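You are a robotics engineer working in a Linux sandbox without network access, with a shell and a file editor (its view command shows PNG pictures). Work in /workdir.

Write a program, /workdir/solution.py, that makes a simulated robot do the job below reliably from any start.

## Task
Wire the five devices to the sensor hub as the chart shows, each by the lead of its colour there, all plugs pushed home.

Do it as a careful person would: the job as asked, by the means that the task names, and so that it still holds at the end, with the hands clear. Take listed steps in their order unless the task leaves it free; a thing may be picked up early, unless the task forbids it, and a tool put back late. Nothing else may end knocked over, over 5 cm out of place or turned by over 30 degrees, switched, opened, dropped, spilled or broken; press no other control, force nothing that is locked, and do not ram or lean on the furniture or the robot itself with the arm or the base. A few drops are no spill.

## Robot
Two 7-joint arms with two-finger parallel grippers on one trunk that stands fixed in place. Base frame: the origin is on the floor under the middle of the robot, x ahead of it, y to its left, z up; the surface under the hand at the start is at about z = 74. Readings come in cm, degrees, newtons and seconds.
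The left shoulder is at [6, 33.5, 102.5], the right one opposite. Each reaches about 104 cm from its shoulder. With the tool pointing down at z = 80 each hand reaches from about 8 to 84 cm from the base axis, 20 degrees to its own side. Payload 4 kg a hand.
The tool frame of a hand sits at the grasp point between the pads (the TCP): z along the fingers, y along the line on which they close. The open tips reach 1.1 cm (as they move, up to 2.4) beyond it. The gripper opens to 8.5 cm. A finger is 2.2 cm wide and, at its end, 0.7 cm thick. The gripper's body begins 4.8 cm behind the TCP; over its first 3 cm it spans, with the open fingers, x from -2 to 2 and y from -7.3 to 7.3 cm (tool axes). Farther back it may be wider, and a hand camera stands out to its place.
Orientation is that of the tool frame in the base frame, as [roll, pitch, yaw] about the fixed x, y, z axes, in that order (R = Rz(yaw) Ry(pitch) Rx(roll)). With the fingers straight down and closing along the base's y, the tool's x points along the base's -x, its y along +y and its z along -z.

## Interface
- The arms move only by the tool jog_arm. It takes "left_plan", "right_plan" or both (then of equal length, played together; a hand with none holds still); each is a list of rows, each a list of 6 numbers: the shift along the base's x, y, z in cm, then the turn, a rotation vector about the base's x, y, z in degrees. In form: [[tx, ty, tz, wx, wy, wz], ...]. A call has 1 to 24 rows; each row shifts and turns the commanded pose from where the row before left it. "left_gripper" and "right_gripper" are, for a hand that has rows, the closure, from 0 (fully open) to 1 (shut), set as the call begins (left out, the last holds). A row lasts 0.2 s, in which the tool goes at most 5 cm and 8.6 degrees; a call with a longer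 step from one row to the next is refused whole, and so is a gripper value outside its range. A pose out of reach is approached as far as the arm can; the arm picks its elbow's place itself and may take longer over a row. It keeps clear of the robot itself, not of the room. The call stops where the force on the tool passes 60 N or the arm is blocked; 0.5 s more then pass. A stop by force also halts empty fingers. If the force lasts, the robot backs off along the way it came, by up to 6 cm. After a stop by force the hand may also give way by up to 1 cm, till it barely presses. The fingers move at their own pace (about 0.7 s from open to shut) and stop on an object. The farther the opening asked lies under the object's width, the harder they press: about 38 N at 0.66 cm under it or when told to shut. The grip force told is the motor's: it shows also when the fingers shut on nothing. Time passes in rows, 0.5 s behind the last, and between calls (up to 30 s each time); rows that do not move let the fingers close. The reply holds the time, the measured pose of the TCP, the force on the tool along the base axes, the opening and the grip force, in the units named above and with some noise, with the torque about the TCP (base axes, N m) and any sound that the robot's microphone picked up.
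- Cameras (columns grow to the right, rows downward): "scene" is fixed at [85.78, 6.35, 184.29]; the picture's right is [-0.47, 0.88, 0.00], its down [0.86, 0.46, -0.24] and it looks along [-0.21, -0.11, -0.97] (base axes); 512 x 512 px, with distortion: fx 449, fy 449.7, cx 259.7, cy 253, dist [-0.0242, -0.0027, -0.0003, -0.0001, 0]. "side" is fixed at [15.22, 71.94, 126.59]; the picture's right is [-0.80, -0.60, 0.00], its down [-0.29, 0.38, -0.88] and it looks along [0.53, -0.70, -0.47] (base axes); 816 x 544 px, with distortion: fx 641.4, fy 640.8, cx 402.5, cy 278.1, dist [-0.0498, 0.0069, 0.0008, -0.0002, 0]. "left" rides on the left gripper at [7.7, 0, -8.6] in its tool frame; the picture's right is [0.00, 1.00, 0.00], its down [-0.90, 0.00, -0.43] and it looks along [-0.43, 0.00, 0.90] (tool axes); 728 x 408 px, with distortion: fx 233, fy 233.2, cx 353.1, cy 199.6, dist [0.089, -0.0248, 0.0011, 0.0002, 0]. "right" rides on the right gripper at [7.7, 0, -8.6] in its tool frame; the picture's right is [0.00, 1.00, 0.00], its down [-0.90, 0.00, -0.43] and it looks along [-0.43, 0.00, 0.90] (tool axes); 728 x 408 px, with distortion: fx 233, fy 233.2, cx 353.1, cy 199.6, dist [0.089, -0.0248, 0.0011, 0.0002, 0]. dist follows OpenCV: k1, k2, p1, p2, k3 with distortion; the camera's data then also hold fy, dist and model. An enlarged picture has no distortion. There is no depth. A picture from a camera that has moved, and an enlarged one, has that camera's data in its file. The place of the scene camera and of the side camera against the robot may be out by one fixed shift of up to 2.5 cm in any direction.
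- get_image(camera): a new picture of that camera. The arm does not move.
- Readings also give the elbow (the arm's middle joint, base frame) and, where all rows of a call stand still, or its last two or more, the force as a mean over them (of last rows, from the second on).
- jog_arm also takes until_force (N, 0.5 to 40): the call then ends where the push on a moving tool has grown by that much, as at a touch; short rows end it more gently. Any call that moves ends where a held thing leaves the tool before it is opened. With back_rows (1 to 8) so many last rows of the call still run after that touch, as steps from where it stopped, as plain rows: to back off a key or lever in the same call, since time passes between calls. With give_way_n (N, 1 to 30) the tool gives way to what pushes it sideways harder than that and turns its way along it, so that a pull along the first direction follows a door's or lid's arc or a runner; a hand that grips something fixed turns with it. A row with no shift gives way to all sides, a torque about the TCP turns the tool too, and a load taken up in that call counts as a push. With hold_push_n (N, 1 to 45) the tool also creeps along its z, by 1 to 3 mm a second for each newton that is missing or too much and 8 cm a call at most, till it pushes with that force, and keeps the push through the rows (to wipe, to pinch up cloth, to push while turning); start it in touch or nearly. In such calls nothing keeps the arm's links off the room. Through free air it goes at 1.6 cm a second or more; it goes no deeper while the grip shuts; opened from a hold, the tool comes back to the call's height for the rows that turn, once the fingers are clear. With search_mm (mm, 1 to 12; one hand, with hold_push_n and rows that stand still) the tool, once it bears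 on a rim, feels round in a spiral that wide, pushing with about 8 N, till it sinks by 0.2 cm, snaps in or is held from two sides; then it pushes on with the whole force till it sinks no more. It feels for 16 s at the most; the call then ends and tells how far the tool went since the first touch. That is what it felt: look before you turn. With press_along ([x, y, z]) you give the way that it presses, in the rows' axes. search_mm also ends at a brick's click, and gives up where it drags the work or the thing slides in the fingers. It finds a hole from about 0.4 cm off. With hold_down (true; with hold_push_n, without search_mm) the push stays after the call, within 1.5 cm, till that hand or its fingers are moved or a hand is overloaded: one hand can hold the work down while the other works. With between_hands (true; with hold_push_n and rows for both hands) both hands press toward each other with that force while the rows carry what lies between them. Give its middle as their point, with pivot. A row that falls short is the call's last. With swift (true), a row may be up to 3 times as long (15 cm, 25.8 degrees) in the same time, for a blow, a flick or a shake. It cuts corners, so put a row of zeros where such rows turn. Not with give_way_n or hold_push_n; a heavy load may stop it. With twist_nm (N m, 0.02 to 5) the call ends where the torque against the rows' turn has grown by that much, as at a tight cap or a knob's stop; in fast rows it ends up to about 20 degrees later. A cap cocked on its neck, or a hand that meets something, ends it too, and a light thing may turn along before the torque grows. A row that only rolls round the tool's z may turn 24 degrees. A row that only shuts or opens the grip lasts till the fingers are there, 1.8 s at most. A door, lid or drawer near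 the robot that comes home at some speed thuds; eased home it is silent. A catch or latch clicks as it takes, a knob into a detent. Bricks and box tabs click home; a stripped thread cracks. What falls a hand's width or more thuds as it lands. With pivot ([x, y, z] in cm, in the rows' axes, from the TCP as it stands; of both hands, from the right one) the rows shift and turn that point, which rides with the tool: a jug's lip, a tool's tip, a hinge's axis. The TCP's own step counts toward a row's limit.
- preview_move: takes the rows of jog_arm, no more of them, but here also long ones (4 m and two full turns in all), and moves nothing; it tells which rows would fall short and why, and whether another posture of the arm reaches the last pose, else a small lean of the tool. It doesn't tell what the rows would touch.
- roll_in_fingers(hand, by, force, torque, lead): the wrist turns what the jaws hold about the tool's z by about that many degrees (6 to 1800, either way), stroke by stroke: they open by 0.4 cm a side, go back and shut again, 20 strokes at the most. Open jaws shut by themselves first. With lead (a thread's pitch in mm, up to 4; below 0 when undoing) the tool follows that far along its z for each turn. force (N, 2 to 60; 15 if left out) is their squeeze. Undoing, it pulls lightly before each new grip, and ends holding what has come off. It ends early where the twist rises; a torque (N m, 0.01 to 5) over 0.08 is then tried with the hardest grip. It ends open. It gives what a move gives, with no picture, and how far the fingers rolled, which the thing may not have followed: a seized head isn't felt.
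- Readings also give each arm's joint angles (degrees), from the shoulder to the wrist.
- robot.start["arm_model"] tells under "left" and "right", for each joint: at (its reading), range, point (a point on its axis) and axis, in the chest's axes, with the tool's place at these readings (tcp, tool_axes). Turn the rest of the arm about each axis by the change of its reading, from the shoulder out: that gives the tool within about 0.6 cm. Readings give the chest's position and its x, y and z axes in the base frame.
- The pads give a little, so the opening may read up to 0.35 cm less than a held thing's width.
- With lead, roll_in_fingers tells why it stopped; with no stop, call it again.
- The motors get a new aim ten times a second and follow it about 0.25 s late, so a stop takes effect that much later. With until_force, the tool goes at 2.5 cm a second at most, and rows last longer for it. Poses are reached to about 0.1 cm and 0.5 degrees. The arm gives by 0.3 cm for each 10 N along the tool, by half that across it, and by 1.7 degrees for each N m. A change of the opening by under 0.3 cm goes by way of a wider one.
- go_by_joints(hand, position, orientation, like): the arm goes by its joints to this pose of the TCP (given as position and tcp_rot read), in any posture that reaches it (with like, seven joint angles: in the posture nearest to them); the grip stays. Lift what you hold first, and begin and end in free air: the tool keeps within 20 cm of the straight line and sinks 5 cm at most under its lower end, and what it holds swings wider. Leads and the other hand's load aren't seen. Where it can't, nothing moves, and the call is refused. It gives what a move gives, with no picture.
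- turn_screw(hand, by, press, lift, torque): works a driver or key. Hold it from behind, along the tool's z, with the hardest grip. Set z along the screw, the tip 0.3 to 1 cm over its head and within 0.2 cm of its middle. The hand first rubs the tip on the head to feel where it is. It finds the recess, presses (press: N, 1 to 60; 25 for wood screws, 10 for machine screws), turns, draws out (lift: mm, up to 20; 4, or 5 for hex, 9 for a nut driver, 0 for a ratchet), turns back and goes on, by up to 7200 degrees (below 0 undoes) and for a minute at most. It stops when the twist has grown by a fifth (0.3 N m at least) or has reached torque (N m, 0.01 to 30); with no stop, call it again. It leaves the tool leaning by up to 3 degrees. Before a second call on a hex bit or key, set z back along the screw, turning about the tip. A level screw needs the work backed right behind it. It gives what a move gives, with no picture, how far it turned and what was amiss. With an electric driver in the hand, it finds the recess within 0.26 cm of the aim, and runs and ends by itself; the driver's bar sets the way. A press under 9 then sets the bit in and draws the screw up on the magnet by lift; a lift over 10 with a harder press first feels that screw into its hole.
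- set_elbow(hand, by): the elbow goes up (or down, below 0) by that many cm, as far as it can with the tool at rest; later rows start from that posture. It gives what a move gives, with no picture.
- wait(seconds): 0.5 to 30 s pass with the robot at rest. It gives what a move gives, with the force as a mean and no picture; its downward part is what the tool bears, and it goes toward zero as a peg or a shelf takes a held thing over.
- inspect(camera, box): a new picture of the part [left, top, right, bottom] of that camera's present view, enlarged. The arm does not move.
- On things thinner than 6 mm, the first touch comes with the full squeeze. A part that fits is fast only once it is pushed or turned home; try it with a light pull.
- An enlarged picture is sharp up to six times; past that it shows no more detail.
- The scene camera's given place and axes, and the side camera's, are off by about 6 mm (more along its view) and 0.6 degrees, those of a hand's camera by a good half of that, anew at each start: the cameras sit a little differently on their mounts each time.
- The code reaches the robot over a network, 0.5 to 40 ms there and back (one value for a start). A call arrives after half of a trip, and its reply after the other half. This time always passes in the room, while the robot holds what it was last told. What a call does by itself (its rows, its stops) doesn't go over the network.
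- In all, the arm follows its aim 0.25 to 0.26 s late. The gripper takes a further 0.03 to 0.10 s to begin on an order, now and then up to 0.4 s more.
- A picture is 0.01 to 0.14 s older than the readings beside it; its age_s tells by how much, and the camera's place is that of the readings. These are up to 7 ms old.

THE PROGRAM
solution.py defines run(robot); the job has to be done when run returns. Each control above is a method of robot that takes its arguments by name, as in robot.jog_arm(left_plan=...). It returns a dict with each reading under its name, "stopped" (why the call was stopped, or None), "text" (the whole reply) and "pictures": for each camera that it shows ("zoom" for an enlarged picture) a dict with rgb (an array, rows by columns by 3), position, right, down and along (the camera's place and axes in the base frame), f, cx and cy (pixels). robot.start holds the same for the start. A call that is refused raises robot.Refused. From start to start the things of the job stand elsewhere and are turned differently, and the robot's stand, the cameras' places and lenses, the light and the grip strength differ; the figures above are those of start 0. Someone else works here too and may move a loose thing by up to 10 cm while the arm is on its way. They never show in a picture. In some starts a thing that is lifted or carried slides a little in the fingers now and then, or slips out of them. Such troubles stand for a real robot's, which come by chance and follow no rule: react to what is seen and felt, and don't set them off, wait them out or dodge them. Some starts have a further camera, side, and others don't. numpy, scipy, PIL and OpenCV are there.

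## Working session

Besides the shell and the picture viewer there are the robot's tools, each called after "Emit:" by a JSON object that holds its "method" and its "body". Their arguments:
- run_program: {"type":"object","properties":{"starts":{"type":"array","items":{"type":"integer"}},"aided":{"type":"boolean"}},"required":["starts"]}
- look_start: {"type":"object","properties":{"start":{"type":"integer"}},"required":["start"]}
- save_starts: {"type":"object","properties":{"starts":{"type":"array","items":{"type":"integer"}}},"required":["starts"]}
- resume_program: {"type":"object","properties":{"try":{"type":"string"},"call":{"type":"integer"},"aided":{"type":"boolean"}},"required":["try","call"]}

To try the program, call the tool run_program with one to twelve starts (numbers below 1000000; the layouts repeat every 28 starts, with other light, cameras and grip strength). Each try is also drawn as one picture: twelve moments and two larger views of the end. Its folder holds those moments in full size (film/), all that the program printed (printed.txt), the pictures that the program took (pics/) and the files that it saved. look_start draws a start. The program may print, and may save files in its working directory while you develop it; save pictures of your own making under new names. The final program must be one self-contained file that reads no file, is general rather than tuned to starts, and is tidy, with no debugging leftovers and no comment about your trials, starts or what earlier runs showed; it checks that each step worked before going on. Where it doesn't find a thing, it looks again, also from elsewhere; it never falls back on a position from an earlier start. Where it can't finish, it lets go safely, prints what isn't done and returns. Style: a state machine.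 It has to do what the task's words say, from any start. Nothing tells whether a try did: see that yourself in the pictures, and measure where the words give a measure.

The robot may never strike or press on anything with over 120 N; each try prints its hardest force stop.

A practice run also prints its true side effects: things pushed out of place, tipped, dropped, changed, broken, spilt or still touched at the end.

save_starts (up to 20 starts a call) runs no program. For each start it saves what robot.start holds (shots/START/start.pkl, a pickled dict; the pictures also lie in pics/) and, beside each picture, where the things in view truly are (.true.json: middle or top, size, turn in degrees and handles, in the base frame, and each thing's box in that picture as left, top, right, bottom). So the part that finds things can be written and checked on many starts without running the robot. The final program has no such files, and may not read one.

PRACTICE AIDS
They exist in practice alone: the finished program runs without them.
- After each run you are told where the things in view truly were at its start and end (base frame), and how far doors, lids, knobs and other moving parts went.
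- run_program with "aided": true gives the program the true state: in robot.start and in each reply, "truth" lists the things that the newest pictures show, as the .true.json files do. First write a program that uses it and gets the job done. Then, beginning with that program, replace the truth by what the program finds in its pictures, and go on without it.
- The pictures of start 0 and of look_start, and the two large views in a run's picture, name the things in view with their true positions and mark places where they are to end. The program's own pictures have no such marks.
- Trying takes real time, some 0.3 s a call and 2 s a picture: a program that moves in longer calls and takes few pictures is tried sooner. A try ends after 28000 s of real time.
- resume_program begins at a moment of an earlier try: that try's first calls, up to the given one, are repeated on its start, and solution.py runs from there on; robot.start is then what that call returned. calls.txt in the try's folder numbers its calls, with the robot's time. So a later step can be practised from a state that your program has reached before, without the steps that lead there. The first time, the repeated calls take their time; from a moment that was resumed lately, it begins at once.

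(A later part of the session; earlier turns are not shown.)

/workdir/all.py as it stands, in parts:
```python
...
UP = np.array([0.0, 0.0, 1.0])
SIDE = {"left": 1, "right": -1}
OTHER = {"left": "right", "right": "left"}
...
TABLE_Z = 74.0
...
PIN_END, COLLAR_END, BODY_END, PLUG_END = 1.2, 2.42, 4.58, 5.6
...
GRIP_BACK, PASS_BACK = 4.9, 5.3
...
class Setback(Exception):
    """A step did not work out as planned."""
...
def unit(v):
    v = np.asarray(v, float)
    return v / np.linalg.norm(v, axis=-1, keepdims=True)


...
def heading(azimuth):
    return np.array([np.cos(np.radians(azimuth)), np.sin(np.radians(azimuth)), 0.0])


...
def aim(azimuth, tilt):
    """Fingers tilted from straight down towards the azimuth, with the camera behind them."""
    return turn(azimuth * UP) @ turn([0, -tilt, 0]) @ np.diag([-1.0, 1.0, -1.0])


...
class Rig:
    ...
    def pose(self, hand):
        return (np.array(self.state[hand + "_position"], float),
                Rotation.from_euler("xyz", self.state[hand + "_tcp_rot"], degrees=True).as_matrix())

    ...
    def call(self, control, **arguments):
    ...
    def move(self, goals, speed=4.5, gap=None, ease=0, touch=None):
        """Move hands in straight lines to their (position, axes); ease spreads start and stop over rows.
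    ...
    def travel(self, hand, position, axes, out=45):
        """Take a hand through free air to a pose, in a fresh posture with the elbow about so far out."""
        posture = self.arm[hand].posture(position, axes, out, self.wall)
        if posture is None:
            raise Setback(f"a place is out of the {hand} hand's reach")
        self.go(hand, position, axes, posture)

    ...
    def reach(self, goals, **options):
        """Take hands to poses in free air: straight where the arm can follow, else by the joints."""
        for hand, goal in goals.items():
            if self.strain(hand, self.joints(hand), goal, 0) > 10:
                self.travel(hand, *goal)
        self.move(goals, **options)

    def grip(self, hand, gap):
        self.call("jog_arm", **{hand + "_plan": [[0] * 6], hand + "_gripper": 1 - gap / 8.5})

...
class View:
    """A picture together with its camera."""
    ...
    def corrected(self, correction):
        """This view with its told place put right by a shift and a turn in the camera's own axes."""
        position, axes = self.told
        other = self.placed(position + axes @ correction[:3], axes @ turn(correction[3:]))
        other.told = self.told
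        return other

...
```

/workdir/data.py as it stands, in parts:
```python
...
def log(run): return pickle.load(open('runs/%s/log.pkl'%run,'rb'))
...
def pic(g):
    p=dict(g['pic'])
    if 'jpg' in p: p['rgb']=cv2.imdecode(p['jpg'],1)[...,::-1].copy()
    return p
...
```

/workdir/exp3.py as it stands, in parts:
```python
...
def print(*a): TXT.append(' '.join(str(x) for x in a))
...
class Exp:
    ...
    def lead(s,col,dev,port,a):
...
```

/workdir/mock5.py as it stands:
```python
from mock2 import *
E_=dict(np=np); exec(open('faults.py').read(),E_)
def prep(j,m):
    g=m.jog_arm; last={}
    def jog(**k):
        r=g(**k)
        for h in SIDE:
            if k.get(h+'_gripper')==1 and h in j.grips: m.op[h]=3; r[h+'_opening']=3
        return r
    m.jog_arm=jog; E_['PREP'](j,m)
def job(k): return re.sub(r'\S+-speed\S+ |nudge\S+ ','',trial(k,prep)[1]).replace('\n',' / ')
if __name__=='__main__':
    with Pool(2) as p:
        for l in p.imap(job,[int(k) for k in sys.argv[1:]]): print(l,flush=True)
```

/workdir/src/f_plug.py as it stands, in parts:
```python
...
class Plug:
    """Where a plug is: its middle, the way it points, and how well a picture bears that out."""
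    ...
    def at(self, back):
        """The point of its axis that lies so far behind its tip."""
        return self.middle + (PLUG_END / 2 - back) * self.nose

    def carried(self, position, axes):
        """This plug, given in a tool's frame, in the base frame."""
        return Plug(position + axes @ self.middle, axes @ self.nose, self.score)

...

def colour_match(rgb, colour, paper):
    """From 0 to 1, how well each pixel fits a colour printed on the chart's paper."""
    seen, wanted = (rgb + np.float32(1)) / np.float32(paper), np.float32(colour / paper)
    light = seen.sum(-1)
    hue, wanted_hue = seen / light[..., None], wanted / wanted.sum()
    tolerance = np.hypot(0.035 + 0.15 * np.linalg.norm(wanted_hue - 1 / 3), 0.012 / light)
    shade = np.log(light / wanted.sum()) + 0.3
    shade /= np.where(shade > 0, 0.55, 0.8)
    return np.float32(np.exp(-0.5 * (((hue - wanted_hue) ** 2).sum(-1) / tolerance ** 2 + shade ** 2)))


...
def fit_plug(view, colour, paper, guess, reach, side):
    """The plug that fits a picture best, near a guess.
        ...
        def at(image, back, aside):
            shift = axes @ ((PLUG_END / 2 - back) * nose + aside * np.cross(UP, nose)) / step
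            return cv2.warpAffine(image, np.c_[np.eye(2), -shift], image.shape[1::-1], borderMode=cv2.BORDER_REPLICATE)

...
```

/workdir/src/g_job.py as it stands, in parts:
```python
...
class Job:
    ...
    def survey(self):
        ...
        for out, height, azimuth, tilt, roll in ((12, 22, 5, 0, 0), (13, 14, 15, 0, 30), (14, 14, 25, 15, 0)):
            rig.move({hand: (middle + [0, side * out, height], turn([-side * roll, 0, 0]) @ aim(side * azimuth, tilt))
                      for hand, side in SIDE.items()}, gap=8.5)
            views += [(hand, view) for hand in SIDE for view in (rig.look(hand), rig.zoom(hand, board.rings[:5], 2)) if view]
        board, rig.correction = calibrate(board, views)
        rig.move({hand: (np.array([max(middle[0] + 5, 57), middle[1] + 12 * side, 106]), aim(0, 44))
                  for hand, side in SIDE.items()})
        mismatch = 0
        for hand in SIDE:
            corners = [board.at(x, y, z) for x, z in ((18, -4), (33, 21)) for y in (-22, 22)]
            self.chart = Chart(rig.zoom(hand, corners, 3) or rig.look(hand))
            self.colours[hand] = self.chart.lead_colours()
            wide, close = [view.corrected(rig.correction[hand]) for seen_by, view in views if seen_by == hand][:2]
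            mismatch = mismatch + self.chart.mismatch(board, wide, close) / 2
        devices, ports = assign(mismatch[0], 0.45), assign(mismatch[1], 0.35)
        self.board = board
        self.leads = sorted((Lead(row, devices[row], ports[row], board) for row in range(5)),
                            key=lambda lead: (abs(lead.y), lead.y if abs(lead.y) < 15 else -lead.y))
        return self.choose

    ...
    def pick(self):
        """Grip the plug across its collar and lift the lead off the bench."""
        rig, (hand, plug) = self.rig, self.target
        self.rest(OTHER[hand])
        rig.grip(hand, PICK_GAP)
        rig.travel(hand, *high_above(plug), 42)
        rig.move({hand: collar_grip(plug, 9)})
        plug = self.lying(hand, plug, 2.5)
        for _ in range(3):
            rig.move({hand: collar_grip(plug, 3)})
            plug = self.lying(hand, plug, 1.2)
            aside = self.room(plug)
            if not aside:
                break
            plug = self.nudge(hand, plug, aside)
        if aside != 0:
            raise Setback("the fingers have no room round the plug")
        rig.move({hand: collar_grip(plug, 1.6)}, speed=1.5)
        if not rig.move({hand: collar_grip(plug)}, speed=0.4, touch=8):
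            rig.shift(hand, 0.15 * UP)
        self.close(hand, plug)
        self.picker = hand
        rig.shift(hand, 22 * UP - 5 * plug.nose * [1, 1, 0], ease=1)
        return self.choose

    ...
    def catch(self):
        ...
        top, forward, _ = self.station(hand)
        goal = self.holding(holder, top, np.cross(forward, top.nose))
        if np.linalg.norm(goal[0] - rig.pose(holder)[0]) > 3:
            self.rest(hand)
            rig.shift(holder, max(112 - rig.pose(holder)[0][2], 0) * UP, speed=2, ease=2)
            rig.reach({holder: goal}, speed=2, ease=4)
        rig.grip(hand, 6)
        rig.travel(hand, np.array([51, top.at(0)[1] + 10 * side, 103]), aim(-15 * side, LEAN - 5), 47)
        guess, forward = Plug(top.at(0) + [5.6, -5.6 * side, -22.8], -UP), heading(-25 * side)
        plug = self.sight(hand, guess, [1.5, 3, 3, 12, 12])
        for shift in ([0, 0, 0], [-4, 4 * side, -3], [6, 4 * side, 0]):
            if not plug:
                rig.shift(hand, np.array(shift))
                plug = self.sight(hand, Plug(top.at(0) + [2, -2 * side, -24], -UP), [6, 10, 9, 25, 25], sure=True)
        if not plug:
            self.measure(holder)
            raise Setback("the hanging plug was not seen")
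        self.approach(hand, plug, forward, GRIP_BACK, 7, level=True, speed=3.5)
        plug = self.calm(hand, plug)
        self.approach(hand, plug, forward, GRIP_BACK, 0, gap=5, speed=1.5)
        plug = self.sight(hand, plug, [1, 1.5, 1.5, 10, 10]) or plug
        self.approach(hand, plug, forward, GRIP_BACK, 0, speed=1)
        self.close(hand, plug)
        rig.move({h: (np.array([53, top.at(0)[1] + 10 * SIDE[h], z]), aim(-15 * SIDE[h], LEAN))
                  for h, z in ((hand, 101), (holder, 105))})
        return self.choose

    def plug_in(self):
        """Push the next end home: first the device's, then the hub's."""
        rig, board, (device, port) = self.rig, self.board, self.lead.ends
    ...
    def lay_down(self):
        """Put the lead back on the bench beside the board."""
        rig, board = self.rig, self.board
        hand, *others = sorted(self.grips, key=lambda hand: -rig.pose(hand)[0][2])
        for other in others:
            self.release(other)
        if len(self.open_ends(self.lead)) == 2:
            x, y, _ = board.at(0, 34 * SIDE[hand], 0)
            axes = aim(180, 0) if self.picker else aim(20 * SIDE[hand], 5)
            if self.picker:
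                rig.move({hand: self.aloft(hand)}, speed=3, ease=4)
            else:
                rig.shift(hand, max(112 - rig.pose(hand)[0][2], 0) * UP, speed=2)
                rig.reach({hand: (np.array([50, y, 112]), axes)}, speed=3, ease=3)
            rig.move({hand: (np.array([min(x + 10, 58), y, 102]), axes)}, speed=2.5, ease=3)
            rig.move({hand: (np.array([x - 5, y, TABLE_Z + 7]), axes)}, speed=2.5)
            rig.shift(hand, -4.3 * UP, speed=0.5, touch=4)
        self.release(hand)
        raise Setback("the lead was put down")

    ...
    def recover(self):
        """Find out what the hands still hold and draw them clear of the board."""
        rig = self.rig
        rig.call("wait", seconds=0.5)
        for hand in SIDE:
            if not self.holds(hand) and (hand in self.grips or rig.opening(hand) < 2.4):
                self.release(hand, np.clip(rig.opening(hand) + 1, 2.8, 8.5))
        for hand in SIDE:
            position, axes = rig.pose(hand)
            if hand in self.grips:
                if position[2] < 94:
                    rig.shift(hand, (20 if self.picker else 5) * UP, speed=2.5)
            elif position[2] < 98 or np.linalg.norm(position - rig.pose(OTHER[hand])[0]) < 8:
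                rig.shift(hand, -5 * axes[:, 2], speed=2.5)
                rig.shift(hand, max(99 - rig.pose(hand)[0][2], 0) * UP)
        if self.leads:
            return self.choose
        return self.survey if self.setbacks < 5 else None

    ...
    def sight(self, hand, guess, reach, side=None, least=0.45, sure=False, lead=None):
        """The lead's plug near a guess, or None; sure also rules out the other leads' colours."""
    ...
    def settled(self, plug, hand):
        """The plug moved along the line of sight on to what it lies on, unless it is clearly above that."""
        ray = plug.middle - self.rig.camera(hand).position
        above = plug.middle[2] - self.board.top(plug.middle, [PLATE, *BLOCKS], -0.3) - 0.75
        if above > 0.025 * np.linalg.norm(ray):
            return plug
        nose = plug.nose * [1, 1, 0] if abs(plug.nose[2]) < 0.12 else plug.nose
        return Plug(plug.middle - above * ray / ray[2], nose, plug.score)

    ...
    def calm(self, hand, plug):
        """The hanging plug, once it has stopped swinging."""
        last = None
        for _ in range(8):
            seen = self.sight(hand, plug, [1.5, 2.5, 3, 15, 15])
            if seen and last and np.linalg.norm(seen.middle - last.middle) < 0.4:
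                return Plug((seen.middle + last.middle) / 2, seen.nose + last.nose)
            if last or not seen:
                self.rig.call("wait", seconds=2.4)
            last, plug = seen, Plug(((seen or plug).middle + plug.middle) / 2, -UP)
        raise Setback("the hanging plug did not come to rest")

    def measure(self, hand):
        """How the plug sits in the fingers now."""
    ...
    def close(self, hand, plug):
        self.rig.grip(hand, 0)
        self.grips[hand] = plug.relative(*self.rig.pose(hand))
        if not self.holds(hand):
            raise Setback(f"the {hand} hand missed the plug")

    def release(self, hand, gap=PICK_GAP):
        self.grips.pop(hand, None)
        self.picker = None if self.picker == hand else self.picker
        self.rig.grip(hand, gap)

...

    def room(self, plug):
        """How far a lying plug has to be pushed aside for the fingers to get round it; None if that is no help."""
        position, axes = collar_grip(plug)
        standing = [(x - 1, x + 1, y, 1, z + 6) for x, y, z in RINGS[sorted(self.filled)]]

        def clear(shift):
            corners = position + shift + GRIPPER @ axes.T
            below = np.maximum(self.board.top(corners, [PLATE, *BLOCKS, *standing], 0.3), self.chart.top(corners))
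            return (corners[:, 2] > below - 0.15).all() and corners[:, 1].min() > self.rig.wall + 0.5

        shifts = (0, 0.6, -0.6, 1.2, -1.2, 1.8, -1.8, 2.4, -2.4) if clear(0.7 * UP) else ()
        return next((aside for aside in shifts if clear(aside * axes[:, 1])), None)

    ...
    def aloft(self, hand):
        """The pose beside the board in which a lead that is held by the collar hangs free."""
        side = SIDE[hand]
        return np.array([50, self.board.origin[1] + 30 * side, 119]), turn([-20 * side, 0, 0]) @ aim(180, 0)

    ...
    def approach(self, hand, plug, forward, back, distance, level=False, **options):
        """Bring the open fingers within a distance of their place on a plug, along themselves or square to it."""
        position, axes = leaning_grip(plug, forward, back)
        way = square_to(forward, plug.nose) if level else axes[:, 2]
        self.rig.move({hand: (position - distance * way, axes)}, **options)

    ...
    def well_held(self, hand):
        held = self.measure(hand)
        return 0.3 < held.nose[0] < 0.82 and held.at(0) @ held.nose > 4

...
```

```bash
cd /workdir && grep -h -A1 'fit plug_in.*\(insert\|measure\)' runs/01[79]_*/log.txt runs/024_*/log.txt | grep held | python3 -c "
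import sys,re,numpy as np
v=np.array([[float(x) for x in re.findall(r'-?\d+\.\d*',l)] for l in sys.stdin]); print(len(v),np.percentile(v[:,3],[0,1,5,50,95,99,100]), np.percentile((v[:,:3]*v[:,3:]).sum(1),[0,1,5,50,95,99,100]))"
python3 - <<'E'
p='/workdir/src/g_job.py'; s=open(p).read()
def rep(a,b):
    global s
    assert s.count(a)==1,(s.count(a),a); s=s.replace(a,b)
rep("if above > 0.025 * np.linalg.norm(ray):","if above > 0.6 + 0.025 * np.linalg.norm(ray):")
rep("""            last, plug = seen, Plug(((seen or plug).middle + plug.middle) / 2, -UP)
""","""            last, plug = seen, plug.halfway(seen or plug)
""")
rep("return Plug((seen.middle + last.middle) / 2, seen.nose + last.nose)","return seen.halfway(last)")
rep("seen = self.sight(hand, plug, [1.5, 2.5, 3, 15, 15])","seen = self.sight(hand, plug, [1.5, 2.5, 3, 18, 18])")
old=s[s.index("        guess, forward = Plug(top.at(0) + [5.6"):s.index("        rig.move({h: (np.array([53, top.at(0)[1] + 10 * SIDE[h], z])")]
new='''        guess, forward = Plug(top.at(0) + [5.6, -5.6 * side, -22.8], -UP), heading(-25 * side)
        plug = self.sight(hand, guess, [1.5, 3, 3, 12, 12])
        for shift in ([0, 0, 0], [-4, 4 * side, -3], [6, 4 * side, 0]):
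            if not plug:
                rig.shift(hand, np.array(shift))
                plug = self.sight(hand, Plug(top.at(0) + [3, 0, -22], -UP), [3.5, 9, 6, 45, 45], least=0.5, sure=True)
        if not plug:
            self.measure(holder)
            raise Setback("the hanging plug was not seen")
        self.approach(hand, plumb(plug, forward), forward, GRIP_BACK, 7, level=True, speed=3.5)
        plug = self.calm(hand, plug)
        self.approach(hand, plumb(plug, forward), forward, GRIP_BACK, 0, speed=1.5)
        plug = self.sight(hand, plug, [1, 1.5, 1.5, 10, 10]) or plug
        self.approach(hand, plumb(plug, forward), forward, GRIP_BACK, 0, speed=1)
        self.close(hand, plug)
        if not self.well_held(hand):
            slant = self.grips[hand].carried(*rig.pose(hand)).nose
            rig.shift(holder, 2 * UP - 20 * (slant + UP), speed=2)
            self.release(hand, 6)
            raise Setback("the plug hung askew, so its cable was pulled straight")
'''
s=s.replace(old,new)
rep("return 0.3 < held.nose[0] < 0.82 and","return 0.3 < held.nose[0] < 0.79 and")
old=s[s.index("        for hand in SIDE:\n            position, axes = rig.pose(hand)\n            if hand in self.grips:"):s.index("        if self.leads:\n            return self.choose")]
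new='''        for hand in SIDE:
            try:
                self.withdraw(hand)
            except Setback:
                rig.travel(hand, np.array([52, rig.pose(hand)[0][1] + 8 * SIDE[hand], 106]), aim(0, 20))
'''
s=s.replace(old,new)
rep('''    def room(self, plug):''','''    def withdraw(self, hand):
        """Draw a hand up from the board, and an empty one also back from the other hand."""
        rig = self.rig
        position, axes = rig.pose(hand)
        if hand in self.grips:
            if position[2] < 94:
                rig.shift(hand, (20 if self.picker else 5) * UP, speed=2.5)
        elif position[2] < 98 or np.linalg.norm(position - rig.pose(OTHER[hand])[0]) < 8:
            rig.shift(hand, -5 * axes[:, 2], speed=2.5)
            rig.shift(hand, max(99 - rig.pose(hand)[0][2], 0) * UP)

    def room(self, plug):''')
old=s[s.index("            x, y, _ = board.at(0, 34 * SIDE[hand], 0)"):s.index("            rig.shift(hand, -4.3 * UP")]
new='''            x, y, _ = board.at(0, 35 * SIDE[hand], 0)
            axes = aim(180, 0) if self.picker else aim(10 * SIDE[hand], -20)
            if self.picker:
                rig.move({hand: self.aloft(hand)}, speed=3, ease=4)
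            else:
                rig.shift(hand, max(112 - rig.pose(hand)[0][2], 0) * UP, speed=2)
                rig.reach({hand: (np.array([50, y, 112]), aim(10 * SIDE[hand], 10))}, speed=3, ease=3)
            rig.move({hand: (np.array([min(x + 15, 63), y, 104]), axes)}, speed=2.5, ease=3)
            rig.move({hand: (np.array([x + 1, y, TABLE_Z + 6]), axes)}, speed=2.5)
'''
s=s.replace(old,new)
rep("rig.shift(hand, -4.3 * UP, speed=0.5, touch=4)","rig.shift(hand, -3.4 * UP, speed=0.5, touch=4)")
rep("""        rig.shift(hand, 22 * UP - 5 * plug.nose * [1, 1, 0], ease=1)
""","""        outwards = np.clip(self.aloft(hand)[0][1] + 4 * SIDE[hand] - plug.middle[1], -6, 6)
        rig.shift(hand, [0, outwards, 22] - 5 * plug.nose * [1, 1, 0], ease=1)
""")
open(p,'w').write(s)
p='/workdir/src/f_plug.py'; s=open(p).read()
rep('''    def carried(self, position, axes):''','''    def halfway(self, other):
        return Plug((self.middle + other.middle) / 2, self.nose + other.nose)

    def carried(self, position, axes):''')
rep('''def colour_match(rgb''','''def plumb(plug, forward):
    """A hanging plug as the hand aims at it: swung about the place of the grip until it is nearly upright."""
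    ways = np.array([forward, np.cross(UP, forward)])
    nose = unit(np.clip(ways @ plug.nose, [-0.1, -0.15], [0.3, 0.15]) @ ways - UP)
    return Plug(plug.at(GRIP_BACK) + (GRIP_BACK - PLUG_END / 2) * nose, nose)


def colour_match(rgb''')
open(p,'w').write(s)
E
cat > t_hang.py <<'E'
from data import *
import time
NAMES=['grey','black','yellow','green','orange']
from multiprocessing import Pool
cv2.setNumThreads(1)
def f(run):
    out=[]; seen=set()
    for g in log(run):
        if g['tag'].startswith('catch:972') and 'fit' in g:
            P=[np.array(t['centre']) for t in g['truth'] if t['name']==NAMES[g['row']]+' plug']; P=min(P,key=lambda p:p[2])
            key=(g['row'],*P.round(0))
            if key in seen: continue
            seen.add(key); v=View(pic(g)).corrected(g['correction']); c,paper=g['colours']; side=1 if g['cam']=='left' else -1
            top=g['guess'][0]-[2,-2*side,-24]; gs=Plug(top+[3,0,-22],-UP); t=time.time()
            r=[fit_plug(v,c[g['row']],paper,gs,R,np.cross(gs.nose,gs.middle-v.position)) for R in ([3.5,9,6,45,45],[3.5,9,6,35,35])]
            out.append('%s %d %s true-top %s old %.2f %s | '%(run,g['n'],NAMES[g['row']],(P-top).round(1),g['fit'][2],(g['fit'][0]-P).round(1))+' | '.join('%.2f %s %s'%(p.score,(p.middle-P).round(1),p.nose.round(1)) for p in r))
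    return out
if __name__=='__main__':
    with Pool(2) as p:
        for o in p.imap(f,[d[5:] for d in sorted(glob.glob('runs/024_*'))]): print('\n'.join(o))
E
python3 t_hang.py
```

```text
574 [-0.01    0.4419  0.55    0.59    0.62    0.6627  0.71  ] [3.9088   4.697532 4.834325 5.04935  5.513855 5.677425 6.1606  ]
024_start0 330 black true-top [  4.    1.5 -23.9] old 0.50 [-0.3  0.1  0.5] | 0.72 [ 0.  -0.1 -0. ] [ 0.3  0.5 -0.8] | 0.72 [ 0.  -0.1  0. ] [ 0.3  0.5 -0.8]
024_start0 354 black true-top [  6.1   1.9 -23.9] old 0.50 [ 2.3 -4.8 -8.4] | 0.69 [ 0.5 -0.3 -0.2] [ 0.3  0.6 -0.8] | 0.68 [ 0.2 -0.   0.1] [ 0.3  0.5 -0.8]
024_start1 83 yellow true-top [  5.6  -6.  -21.9] old 0.74 [-0.   0.2  0.1] | 0.46 [-7.1  8.6  2.1] [ 0.5 -0.5 -0.7] | 0.42 [-6.1  7.1  0.7] [ 0.5 -0.3 -0.8]
024_start1 260 black true-top [  3.6   3.4 -21.5] old 0.68 [0.1 0.2 0.2] | 0.71 [ 0.3 -0.  -0.1] [-0.1  0.5 -0.8] | 0.71 [ 0.3 -0.  -0. ] [-0.1  0.5 -0.8]
024_start1 282 black true-top [  3.7   1.6 -21.7] old 0.72 [-0.1  0.1  0.1] | 0.71 [0. 0. 0.] [-0.1  0.5 -0.9] | 0.71 [ 0.  0. -0.] [-0.1  0.5 -0.9]
024_start1 348 black true-top [  4.4   0.8 -22. ] old 0.69 [ 0.1  0.1 -0. ] | 0.69 [ 0.1  0.1 -0. ] [-0.   0.5 -0.9] | 0.69 [ 0.1  0.1 -0.1] [-0.   0.5 -0.9]
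024_start1 497 grey true-top [  4.5   0.1 -22.9] old 0.68 [-0.6 -0.2 -0.1] | 0.68 [-0.6 -0.2 -0.1] [-0.  0. -1.] | 0.68 [-0.6 -0.2 -0.1] [-0.  0. -1.]
024_start1 615 orange true-top [  5.2  -1.9 -22.8] old 0.60 [ 0.7 -0.4 -0.8] | 0.59 [ 0.2  0.3 -0.1] [ 0.1 -0.4 -0.9] | 0.60 [ 0.7 -0.4 -0.8] [ 0.1 -0.4 -0.9]
024_start15 339 green true-top [  4.2   1.1 -23.8] old 0.55 [-0.1 -0.1 -0. ] | 0.55 [-0.2 -0.1  0.1] [ 0.1  0.  -1. ] | 0.55 [-0.1 -0.  -0. ] [ 0.1  0.  -1. ]
024_start15 355 green true-top [  7.2   2.5 -23.1] old 0.71 [ 0.4  0.8 -0.6] | 0.71 [ 0.2  0.6 -0.4] [ 0.   0.1 -1. ] | 0.71 [ 0.2  0.6 -0.4] [ 0.  0. -1.]
024_start15 879 orange true-top [  2.8  -2.  -22.8] old 0.74 [ 0.2  0.1 -0.1] | 0.73 [ 0.2  0.1 -0.1] [-0.1 -0.  -1. ] | 0.73 [ 0.2  0.1 -0.1] [-0.1 -0.  -1. ]
024_start22 575 grey true-top [  4.5  -2.4 -21.4] old 0.59 [ 1.   1.1 -0.2] | 0.59 [ 1.   1.1 -0.2] [ 0.2  0.4 -0.9] | 0.59 [ 1.   1.1 -0.2] [ 0.2  0.4 -0.9]
024_start27 99 yellow true-top [  3.1  -2.6 -19.7] old 0.61 [ 0.7  0.9 -0.7] | 0.74 [-0.   0.  -0.2] [-0.3 -0.6 -0.7] | 0.69 [ 0.2  0.3 -0.4] [-0.2 -0.5 -0.8]
024_start27 363 green true-top [  2.1   4.3 -23.3] old 0.78 [ 0.2  0.6 -0.6] | 0.78 [ 0.2  0.6 -0.6] [-0.1 -0.  -1. ] | 0.78 [ 0.2  0.6 -0.6] [-0.1 -0.1 -1. ]
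024_start27 561 grey true-top [  2.7   2.5 -20.8] old 0.61 [-0.1  0.1  0.2] | 0.61 [-0.1  0.   0.1] [-0.4  0.3 -0.9] | 0.61 [-0.1  0.   0.1] [-0.4  0.3 -0.9]
024_start3 189 green true-top [  2.   3. -19.] old 0.74 [0.1 0.1 0. ] | 0.74 [0.1 0.1 0. ] [-0.6  0.2 -0.8] | 0.74 [0.1 0.1 0. ] [-0.6  0.2 -0.8]
024_start3 205 green true-top [  1.4   0.4 -19.4] old 0.71 [-0.  -0.1  0.2] | 0.76 [ 0.  -0.2  0. ] [-0.6  0.1 -0.8] | 0.76 [ 0.  -0.2  0. ] [-0.6  0.1 -0.8]
024_start3 239 green true-top [  3.5   7.5 -18.5] old 0.61 [ 0.5 -0.1 -0.3] | 0.57 [ 0.9 -0.4 -0.7] [-0.6  0.3 -0.7] | 0.57 [ 0.9 -0.4 -0.7] [-0.6  0.3 -0.8]
024_start3 261 green true-top [  2.2   2.2 -19.4] old 0.74 [ 0.2 -0.  -0. ] | 0.73 [0.1 0.1 0. ] [-0.6  0.3 -0.8] | 0.73 [0.1 0.1 0. ] [-0.6  0.3 -0.8]
024_start3 275 green true-top [  1.3   1.5 -19.4] old 0.68 [-0.3 -0.1  0.1] | 0.72 [-0.4 -0.   0.1] [-0.6  0.3 -0.8] | 0.72 [-0.4 -0.   0.1] [-0.6  0.3 -0.7]
024_start3 289 green true-top [  3.1   3.  -19.3] old 0.72 [-0.  -0.2 -0.1] | 0.72 [-0.1 -0.2 -0.2] [-0.5  0.3 -0.8] | 0.72 [-0.1 -0.2 -0.2] [-0.5  0.3 -0.8]
024_start3 387 black true-top [  5.    2.4 -21.7] old 0.57 [ 0.6  0.9 -0.6] | 0.56 [ 0.2  0.4 -0.3] [ 0.   0.5 -0.9] | 0.56 [ 0.3  0.4 -0.3] [ 0.   0.5 -0.9]
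024_start3 412 black true-top [  6.1   0.8 -21.6] old 0.59 [ 0.8  1.  -0.8] | 0.58 [ 0.8  0.9 -0.8] [ 0.1  0.4 -0.9] | 0.58 [ 0.8  0.9 -0.8] [ 0.1  0.4 -0.9]
024_start3 461 black true-top [  7.1   0.4 -19.9] old 0.37 [ 3.  -3.2  2. ] | 0.31 [-2.7 -6.3  3.3] [ 0.6  0.4 -0.7] | 0.33 [-4.6 -4.   2.8] [ 0.   0.4 -0.9]
024_start3 463 black true-top [  5.9  -0.8 -19.9] old 0.41 [ 0.7 -5.7 -1.1] | 0.40 [ 0.5 -5.9 -1. ] [ 0.5  0.2 -0.8] | 0.40 [ 0.7 -5.8 -1.1] [ 0.5  0.2 -0.8]
```

```bash
cd /workdir && sed -i 's/Plug(top.at(0) + \[3, 0, -22\], -UP), \[3.5, 9, 6, 45, 45\], least=0.5, sure=True)/Plug(top.at(0) + [4, -side, -22], -UP), [3.5, 9, 8, 45, 45], least=0.5, sure=True)/' src/g_job.py && sed -i 's/gs=Plug(top+\[3,0,-22\]/gs=Plug(top+[4,-side,-22]/; s/(\[3.5,9,6,45,45\],\[3.5,9,6,35,35\])/([3.5,9,8,45,45],)/' t_hang.py && python3 t_hang.py | awk '{print $1,$2,$3}; {print}' | grep '|' | sed 's/true-top.*|//' | head -30
cat > faults.py <<'E'


def PREP(job, spy):
    seed = int(round(abs(spy.start['left_position'][0] * 100) + abs(spy.start['right_position'][1] * 100)))
    rng = np.random.default_rng(seed)
    kinds = list(rng.permutation(['lift', rng.choice(['dev', 'port']), rng.choice(['late', 'late', 'lay', 'aloft', 'lay2']), '', '']))
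    print('faults', [str(k) for k in kinds]); done = set()
    def due(kind):
        i = job.leads.index(job.lead)
        if kinds[i] == kind and i not in done: done.add(i); return True
    def drop(hand): job.rig.grip(hand, 3.2); job.rig.call('wait', seconds=1); job.rig.grip(hand, 0)
    measure, plug_in, pass_back, pick = job.measure, job.plug_in, job.pass_back, job.pick
    def pick2():
        r = pick()
        if due('lift'): drop(job.picker); raise Setback('fault: dropped')
        return r
    def measure2(hand):
        if job.picker and abs(job.rig.pose(hand)[0][1] - job.board.origin[1]) > 20 and due('aloft'): drop(hand)
        return measure(hand)
    def plug_in2():
        device, port = job.lead.ends
        if len(job.grips) == 2:
            if due('dev'): drop(device.hand)
            elif due('port'): drop(port.hand)
            elif due('lay2'): return job.lay_down
        elif due('late'): drop(port.hand)
        return plug_in()
    def pass_back2(held):
        return None if abs(job.rig.pose(job.picker)[0][1] - job.board.origin[1]) < 20 and due('lay') else pass_back(held)
    plug_in2.__name__ = 'plug_in'; pick2.__name__ = 'pick'
    job.measure, job.plug_in, job.pass_back, job.pick = measure2, plug_in2, pass_back2, pick2
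E
sed -i 's/E_=dict(np=np)/E_=dict(np=np,Setback=Setback)/' mock5.py; timeout 500 python3 mock5.py 0 1 2 3 4 5 6 7 15 22 27 9
```

```text
024_start0 330 black  0.72 [ 0.1 -0.1 -0. ] [ 0.3  0.5 -0.8]
024_start0 354 black  0.70 [ 0.5 -0.3 -0.2] [ 0.3  0.6 -0.8]
024_start1 83 yellow  0.74 [ 0.2 -0.2 -0.2] [-0.4 -0.1 -0.9]
024_start1 260 black  0.67 [ 0.2  0.1 -0.1] [-0.2  0.6 -0.8]
024_start1 282 black  0.71 [ 0.  0. -0.] [-0.1  0.5 -0.9]
024_start1 348 black  0.69 [ 0.1  0.1 -0. ] [-0.   0.5 -0.9]
024_start1 497 grey  0.68 [-0.6 -0.2 -0.1] [-0.  0. -1.]
024_start1 615 orange  0.60 [ 0.7 -0.4 -0.8] [ 0.1 -0.4 -0.9]
024_start15 339 green  0.55 [-0.1 -0.1  0. ] [ 0.1  0.  -1. ]
024_start15 355 green  0.71 [ 0.4  0.8 -0.6] [ 0.  0. -1.]
024_start15 879 orange  0.73 [ 0.2  0.2 -0.1] [-0.1 -0.  -1. ]
024_start22 575 grey  0.59 [ 1.   1.1 -0.2] [ 0.2  0.4 -0.9]
024_start27 99 yellow  0.74 [-0.   0.  -0.2] [-0.3 -0.6 -0.7]
024_start27 363 green  0.78 [ 0.2  0.6 -0.6] [-0.1 -0.1 -1. ]
024_start27 561 grey  0.62 [-0.1  0.   0.1] [-0.4  0.3 -0.9]
024_start3 189 green  0.74 [0.  0.1 0.1] [-0.6  0.2 -0.8]
024_start3 205 green  0.76 [ 0.  -0.2  0. ] [-0.6  0.1 -0.8]
024_start3 239 green  0.61 [ 0.4 -0.1 -0.2] [-0.5  0.2 -0.9]
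024_start3 261 green  0.73 [0.1 0.1 0. ] [-0.6  0.3 -0.8]
024_start3 275 green  0.72 [-0.4 -0.1  0.1] [-0.6  0.3 -0.7]
024_start3 289 green  0.72 [-0.1 -0.2 -0.2] [-0.5  0.3 -0.8]
024_start3 387 black  0.56 [ 0.2  0.4 -0.3] [ 0.   0.5 -0.9]
024_start3 412 black  0.58 [ 0.8  1.  -0.8] [ 0.1  0.4 -0.9]
024_start3 461 black  0.42 [ 1.1  0.9 -0.2] [ 0.4  0.6 -0.7]
024_start3 463 black  0.40 [ 0.5 -5.9 -1. ] [ 0.5  0.2 -0.8]
0 [53. -3.] t 662 elb 3 go 20 wall=2.6(plug_in:1020) arms=7.7(catch:998) travelz=19.8(plug_in:1011) cable=12.2(catch:977) faults ['lift', '', 'dev', '', 'late'] / pick: fault: dropped / plug_in: the plug has left the left hand / plug_in: the plug has left the left hand / 
1 [48. -8.] t 699 elb 0 go 21 wall=2.9(plug_in:1020) arms=7.7(catch:998) travelz=15.3(survey:865) cable=12.2(catch:977) faults ['', 'port', 'late', 'lift', ''] / plug_in: the plug has left the left hand / plug_in: the plug has left the right hand / pick: fault: dropped / 
2 [53.  7.] t 705 elb 17 go 28 wall=0.8(plug_in:1007) arms=7.7(catch:998) travelz=17.0(seek:902) cable=12.2(catch:977) lj6=4.7(plug_in:1015) faults ['late', 'dev', '', '', 'lift'] / plug_in: the plug has left the right hand / plug_in: the plug has left the right hand / pick: fault: dropped / 
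3 [48. -3.] t 692 elb 11 go 24 wall=1.8(plug_in:1007) arms=7.7(catch:998) travelz=16.5(seek:902) cable=12.2(catch:977) faults ['', 'lift', '', 'aloft', 'port'] / pick: fault: dropped / hand_over: the plug has left the right hand / plug_in: the plug has left the left hand / 
4 [58.  7.] t 688 elb 14 go 25 wall=1.6(catch:977) arms=7.7(catch:998) travelz=20.3(catch:977) cable=12.2(catch:977) lj6=5.2(plug_in:1015) faults ['', 'port', '', 'lift', 'aloft'] / plug_in: the plug has left the left hand / pick: fault: dropped / hand_over: the plug has left the left hand / 
5 [58.  2.] t 712 elb 7 go 21 wall=0.6(survey:865) arms=7.7(catch:998) travelz=20.6(catch:977) cable=12.2(catch:977) lj6=5.3(plug_in:1011) faults ['lift', '', 'late', '', 'port'] / pick: fault: dropped / plug_in: the plug has left the right hand / plug_in: the plug has left the left hand / 
6 [58.  7.] t 685 elb 12 go 24 wall=1.7(catch:977) arms=7.7(catch:998) travelz=20.4(catch:977) cable=12.2(catch:977) lj6=5.2(plug_in:1011) faults ['dev', '', 'late', '', 'lift'] / plug_in: the plug has left the left hand / plug_in: the plug has left the right hand / pick: fault: dropped / 
7 [53.  2.] t 664 elb 6 go 25 wall=1.7(catch:977) arms=7.7(catch:998) travelz=16.9(seek:902) cable=12.2(catch:977) faults ['lift', 'lay', 'dev', '', ''] / pick: fault: dropped / lay_down: the lead was put down / plug_in: the plug has left the left hand / 
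15 [53. 12.] t 690 elb 10 go 35 wall=2.1(hand_over:951) arms=7.7(catch:998) travelz=17.0(seek:902) cable=12.2(catch:977) lj6=-0.7(plug_in:1015) faults ['lift', '', 'lay', '', 'dev'] / pick: fault: dropped / lay_down: the lead was put down / plug_in: the plug has left the right hand / 
22 [58. -3.] t 666 elb 6 go 19 wall=1.8(plug_in:1017) arms=7.7(catch:998) travelz=19.3(catch:977) cable=12.2(catch:977) rj6=2.5(plug_in:1011) faults ['', '', 'lift', 'aloft', 'port'] / pick: fault: dropped / hand_over: the plug has left the right hand / plug_in: the plug has left the left hand / 
27 [43. 12.] t 755 elb 12 go 38 wall=1.7(survey:867) arms=7.7(catch:998) travelz=16.4(check:1067) cable=12.2(catch:977) faults ['lift', '', 'late', '', 'port'] / pick: fault: dropped / plug_in: the plug has left the right hand / plug_in: the plug has left the left hand / 
9 [58.  7.] t 683 elb 10 go 23 wall=1.0(survey:867) arms=7.7(catch:998) travelz=20.5(catch:977) cable=12.2(catch:977) lj6=5.3(plug_in:1015) faults ['dev', 'late', 'lift', '', ''] / plug_in: the plug has left the left hand / plug_in: the plug has left the left hand / pick: fault: dropped / 
```

```bash
cd /workdir && sed "s/exec(open('faults.py').read(),E_)/exec(open('faults.py').read().replace(\"    print('faults'\",\"    kinds=['lay2','lay2','lay','lay','']; print('faults'\"),E_)/" mock5.py > mock6.py && timeout 500 python3 mock6.py 1 4 5 15 27 22 | cut -c1-330; cat src/*.py spy.py faults.py > solution.py
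```

```text
1 [48. -8.] t 778 elb 1 go 29 wall=2.9(plug_in:1020) arms=7.9(catch:998) travelz=15.3(survey:865) cable=12.2(catch:977) rlim6=-22.8(catch:975) rlim4=-37.2(catch:974) llim6=-17.5(lay_down:1055) llim4=-90.9(lay_down:1058) faults ['lay2', 'lay2', 'lay', 'lay', ''] / lay_down: the right hand fell short of its goal / catch: the right
4 [58.  7.] t 806 elb 14 go 39 wall=1.6(catch:977) arms=7.9(catch:998) travelz=20.3(catch:977) cable=12.2(catch:977) rlim6=-18.3(lay_down:1055) rlim4=-64.1(lay_down:1057) llim7=4.3(lay_down:1055) llim6=-26.6(catch:974) llim4=-33.6(catch:974) lj6=5.2(plug_in:1015) faults ['lay2', 'lay2', 'lay', 'lay', ''] / lay_down: the lead was
5 [58.  2.] t 844 elb 8 go 32 wall=0.6(survey:865) arms=7.9(catch:998) travelz=20.6(catch:977) cable=12.2(catch:977) rlim6=-19.6(lay_down:1055) rlim4=-64.4(lay_down:1057) llim6=-15.7(lay_down:1055) lj6=5.3(plug_in:1011) faults ['lay2', 'lay2', 'lay', 'lay', ''] / lay_down: the lead was put down / lay_down: the lead was put down 
15 [53. 12.] t 820 elb 9 go 44 wall=2.1(hand_over:951) arms=7.9(catch:998) travelz=17.0(seek:902) cable=12.2(catch:977) rlim7=3.2(lay_down:1055) rlim6=-18.0(lay_down:1055) rlim4=-75.3(lay_down:1057) llim6=-19.5(catch:974) llim7=-35.7(catch:974) llim4=-40.0(catch:974) lj6=-0.7(plug_in:1015) faults ['lay2', 'lay2', 'lay', 'lay', '
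27 [43. 12.] t 890 elb 11 go 53 wall=1.7(survey:867) arms=7.9(catch:998) travelz=16.4(check:1067) cable=12.2(catch:977) rlim6=2.7(lay_down:1055) llim7=4.9(lay_down:1055) llim6=-5.7(lay_down:1055) faults ['lay2', 'lay2', 'lay', 'lay', ''] / lay_down: the lead was put down / lay_down: the lead was put down / lay_down: the lead was
22 [58. -3.] t 826 elb 7 go 30 wall=1.8(plug_in:1017) arms=7.9(catch:998) travelz=19.3(catch:977) cable=12.2(catch:977) rlim6=-15.6(lay_down:1055) llim6=-18.0(lay_down:1055) llim4=-64.6(lay_down:1058) rj6=2.5(plug_in:1011) faults ['lay2', 'lay2', 'lay', 'lay', ''] / lay_down: the lead was put down / lay_down: the lead was put do
```

```bash
cd /workdir && python3 - <<'E'
p='/workdir/src/g_job.py'; s=open(p).read()
old=s[s.index("            axes = aim(180, 0) if self.picker"):s.index("            rig.shift(hand, -3.4 * UP")]
new='''            high, low = (aim(180, 0),) * 2 if self.picker else (aim(10 * SIDE[hand], 15), aim(10 * SIDE[hand], -20))
            if self.picker:
                rig.move({hand: self.aloft(hand)}, speed=3, ease=4)
            else:
                rig.shift(hand, max(112 - rig.pose(hand)[0][2], 0) * UP, speed=2)
                rig.reach({hand: (np.array([50, y, 112]), high)}, speed=3, ease=3)
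            rig.move({hand: (np.array([min(x + 15, 63), y, 102]), high)}, speed=2.5, ease=3)
            rig.move({hand: (np.array([x + 1, y, TABLE_Z + 6]), low)}, speed=2.5)
'''
s=s.replace(old,new); open(p,'w').write(s)
E
timeout 500 python3 mock6.py 1 4 5 15 27 22 | cut -c1-300; cat src/*.py spy.py faults.py > solution.py
```

```text
1 [48. -8.] t 810 elb 0 go 29 wall=2.9(plug_in:1020) arms=7.9(catch:998) travelz=15.3(survey:865) cable=12.2(catch:977) faults ['lay2', 'lay2', 'lay', 'lay', ''] / lay_down: the lead was put down / lay_down: the lead was put down / lay_down: the lead was put down / lay_down: the lead was put down / 
4 [58.  7.] t 854 elb 17 go 41 wall=1.6(catch:977) arms=7.9(catch:998) travelz=20.3(catch:977) cable=12.2(catch:977) llim6=2.1(recover:1094) lj6=5.2(plug_in:1015) faults ['lay2', 'lay2', 'lay', 'lay', ''] / lay_down: the lead was put down / lay_down: the lead was put down / lay_down: the lead was pu
5 [58.  2.] t 839 elb 9 go 31 wall=0.6(survey:865) arms=7.9(catch:998) travelz=20.6(catch:977) cable=12.2(catch:977) lj6=5.3(plug_in:1011) faults ['lay2', 'lay2', 'lay', 'lay', ''] / lay_down: the lead was put down / lay_down: the lead was put down / lay_down: the lead was put down / lay_down: the l
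15 [53. 12.] t 859 elb 10 go 46 wall=2.1(hand_over:951) arms=7.9(catch:998) travelz=17.0(seek:902) cable=12.2(catch:977) lj6=-0.7(plug_in:1015) faults ['lay2', 'lay2', 'lay', 'lay', ''] / lay_down: the lead was put down / lay_down: the lead was put down / lay_down: the lead was put down / lay_down: 
27 [43. 12.] t 887 elb 11 go 52 wall=1.7(survey:867) arms=7.9(catch:998) travelz=16.4(check:1067) cable=12.2(catch:977) faults ['lay2', 'lay2', 'lay', 'lay', ''] / lay_down: the lead was put down / lay_down: the lead was put down / lay_down: the lead was put down / lay_down: the lead was put down / 
22 [58. -3.] t 820 elb 8 go 29 wall=1.8(plug_in:1017) arms=7.9(catch:998) travelz=19.3(catch:977) cable=12.2(catch:977) rlim6=4.8(recover:1094) rj6=2.5(plug_in:1011) faults ['lay2', 'lay2', 'lay', 'lay', ''] / lay_down: the lead was put down / lay_down: the lead was put down / lay_down: the lead was
```

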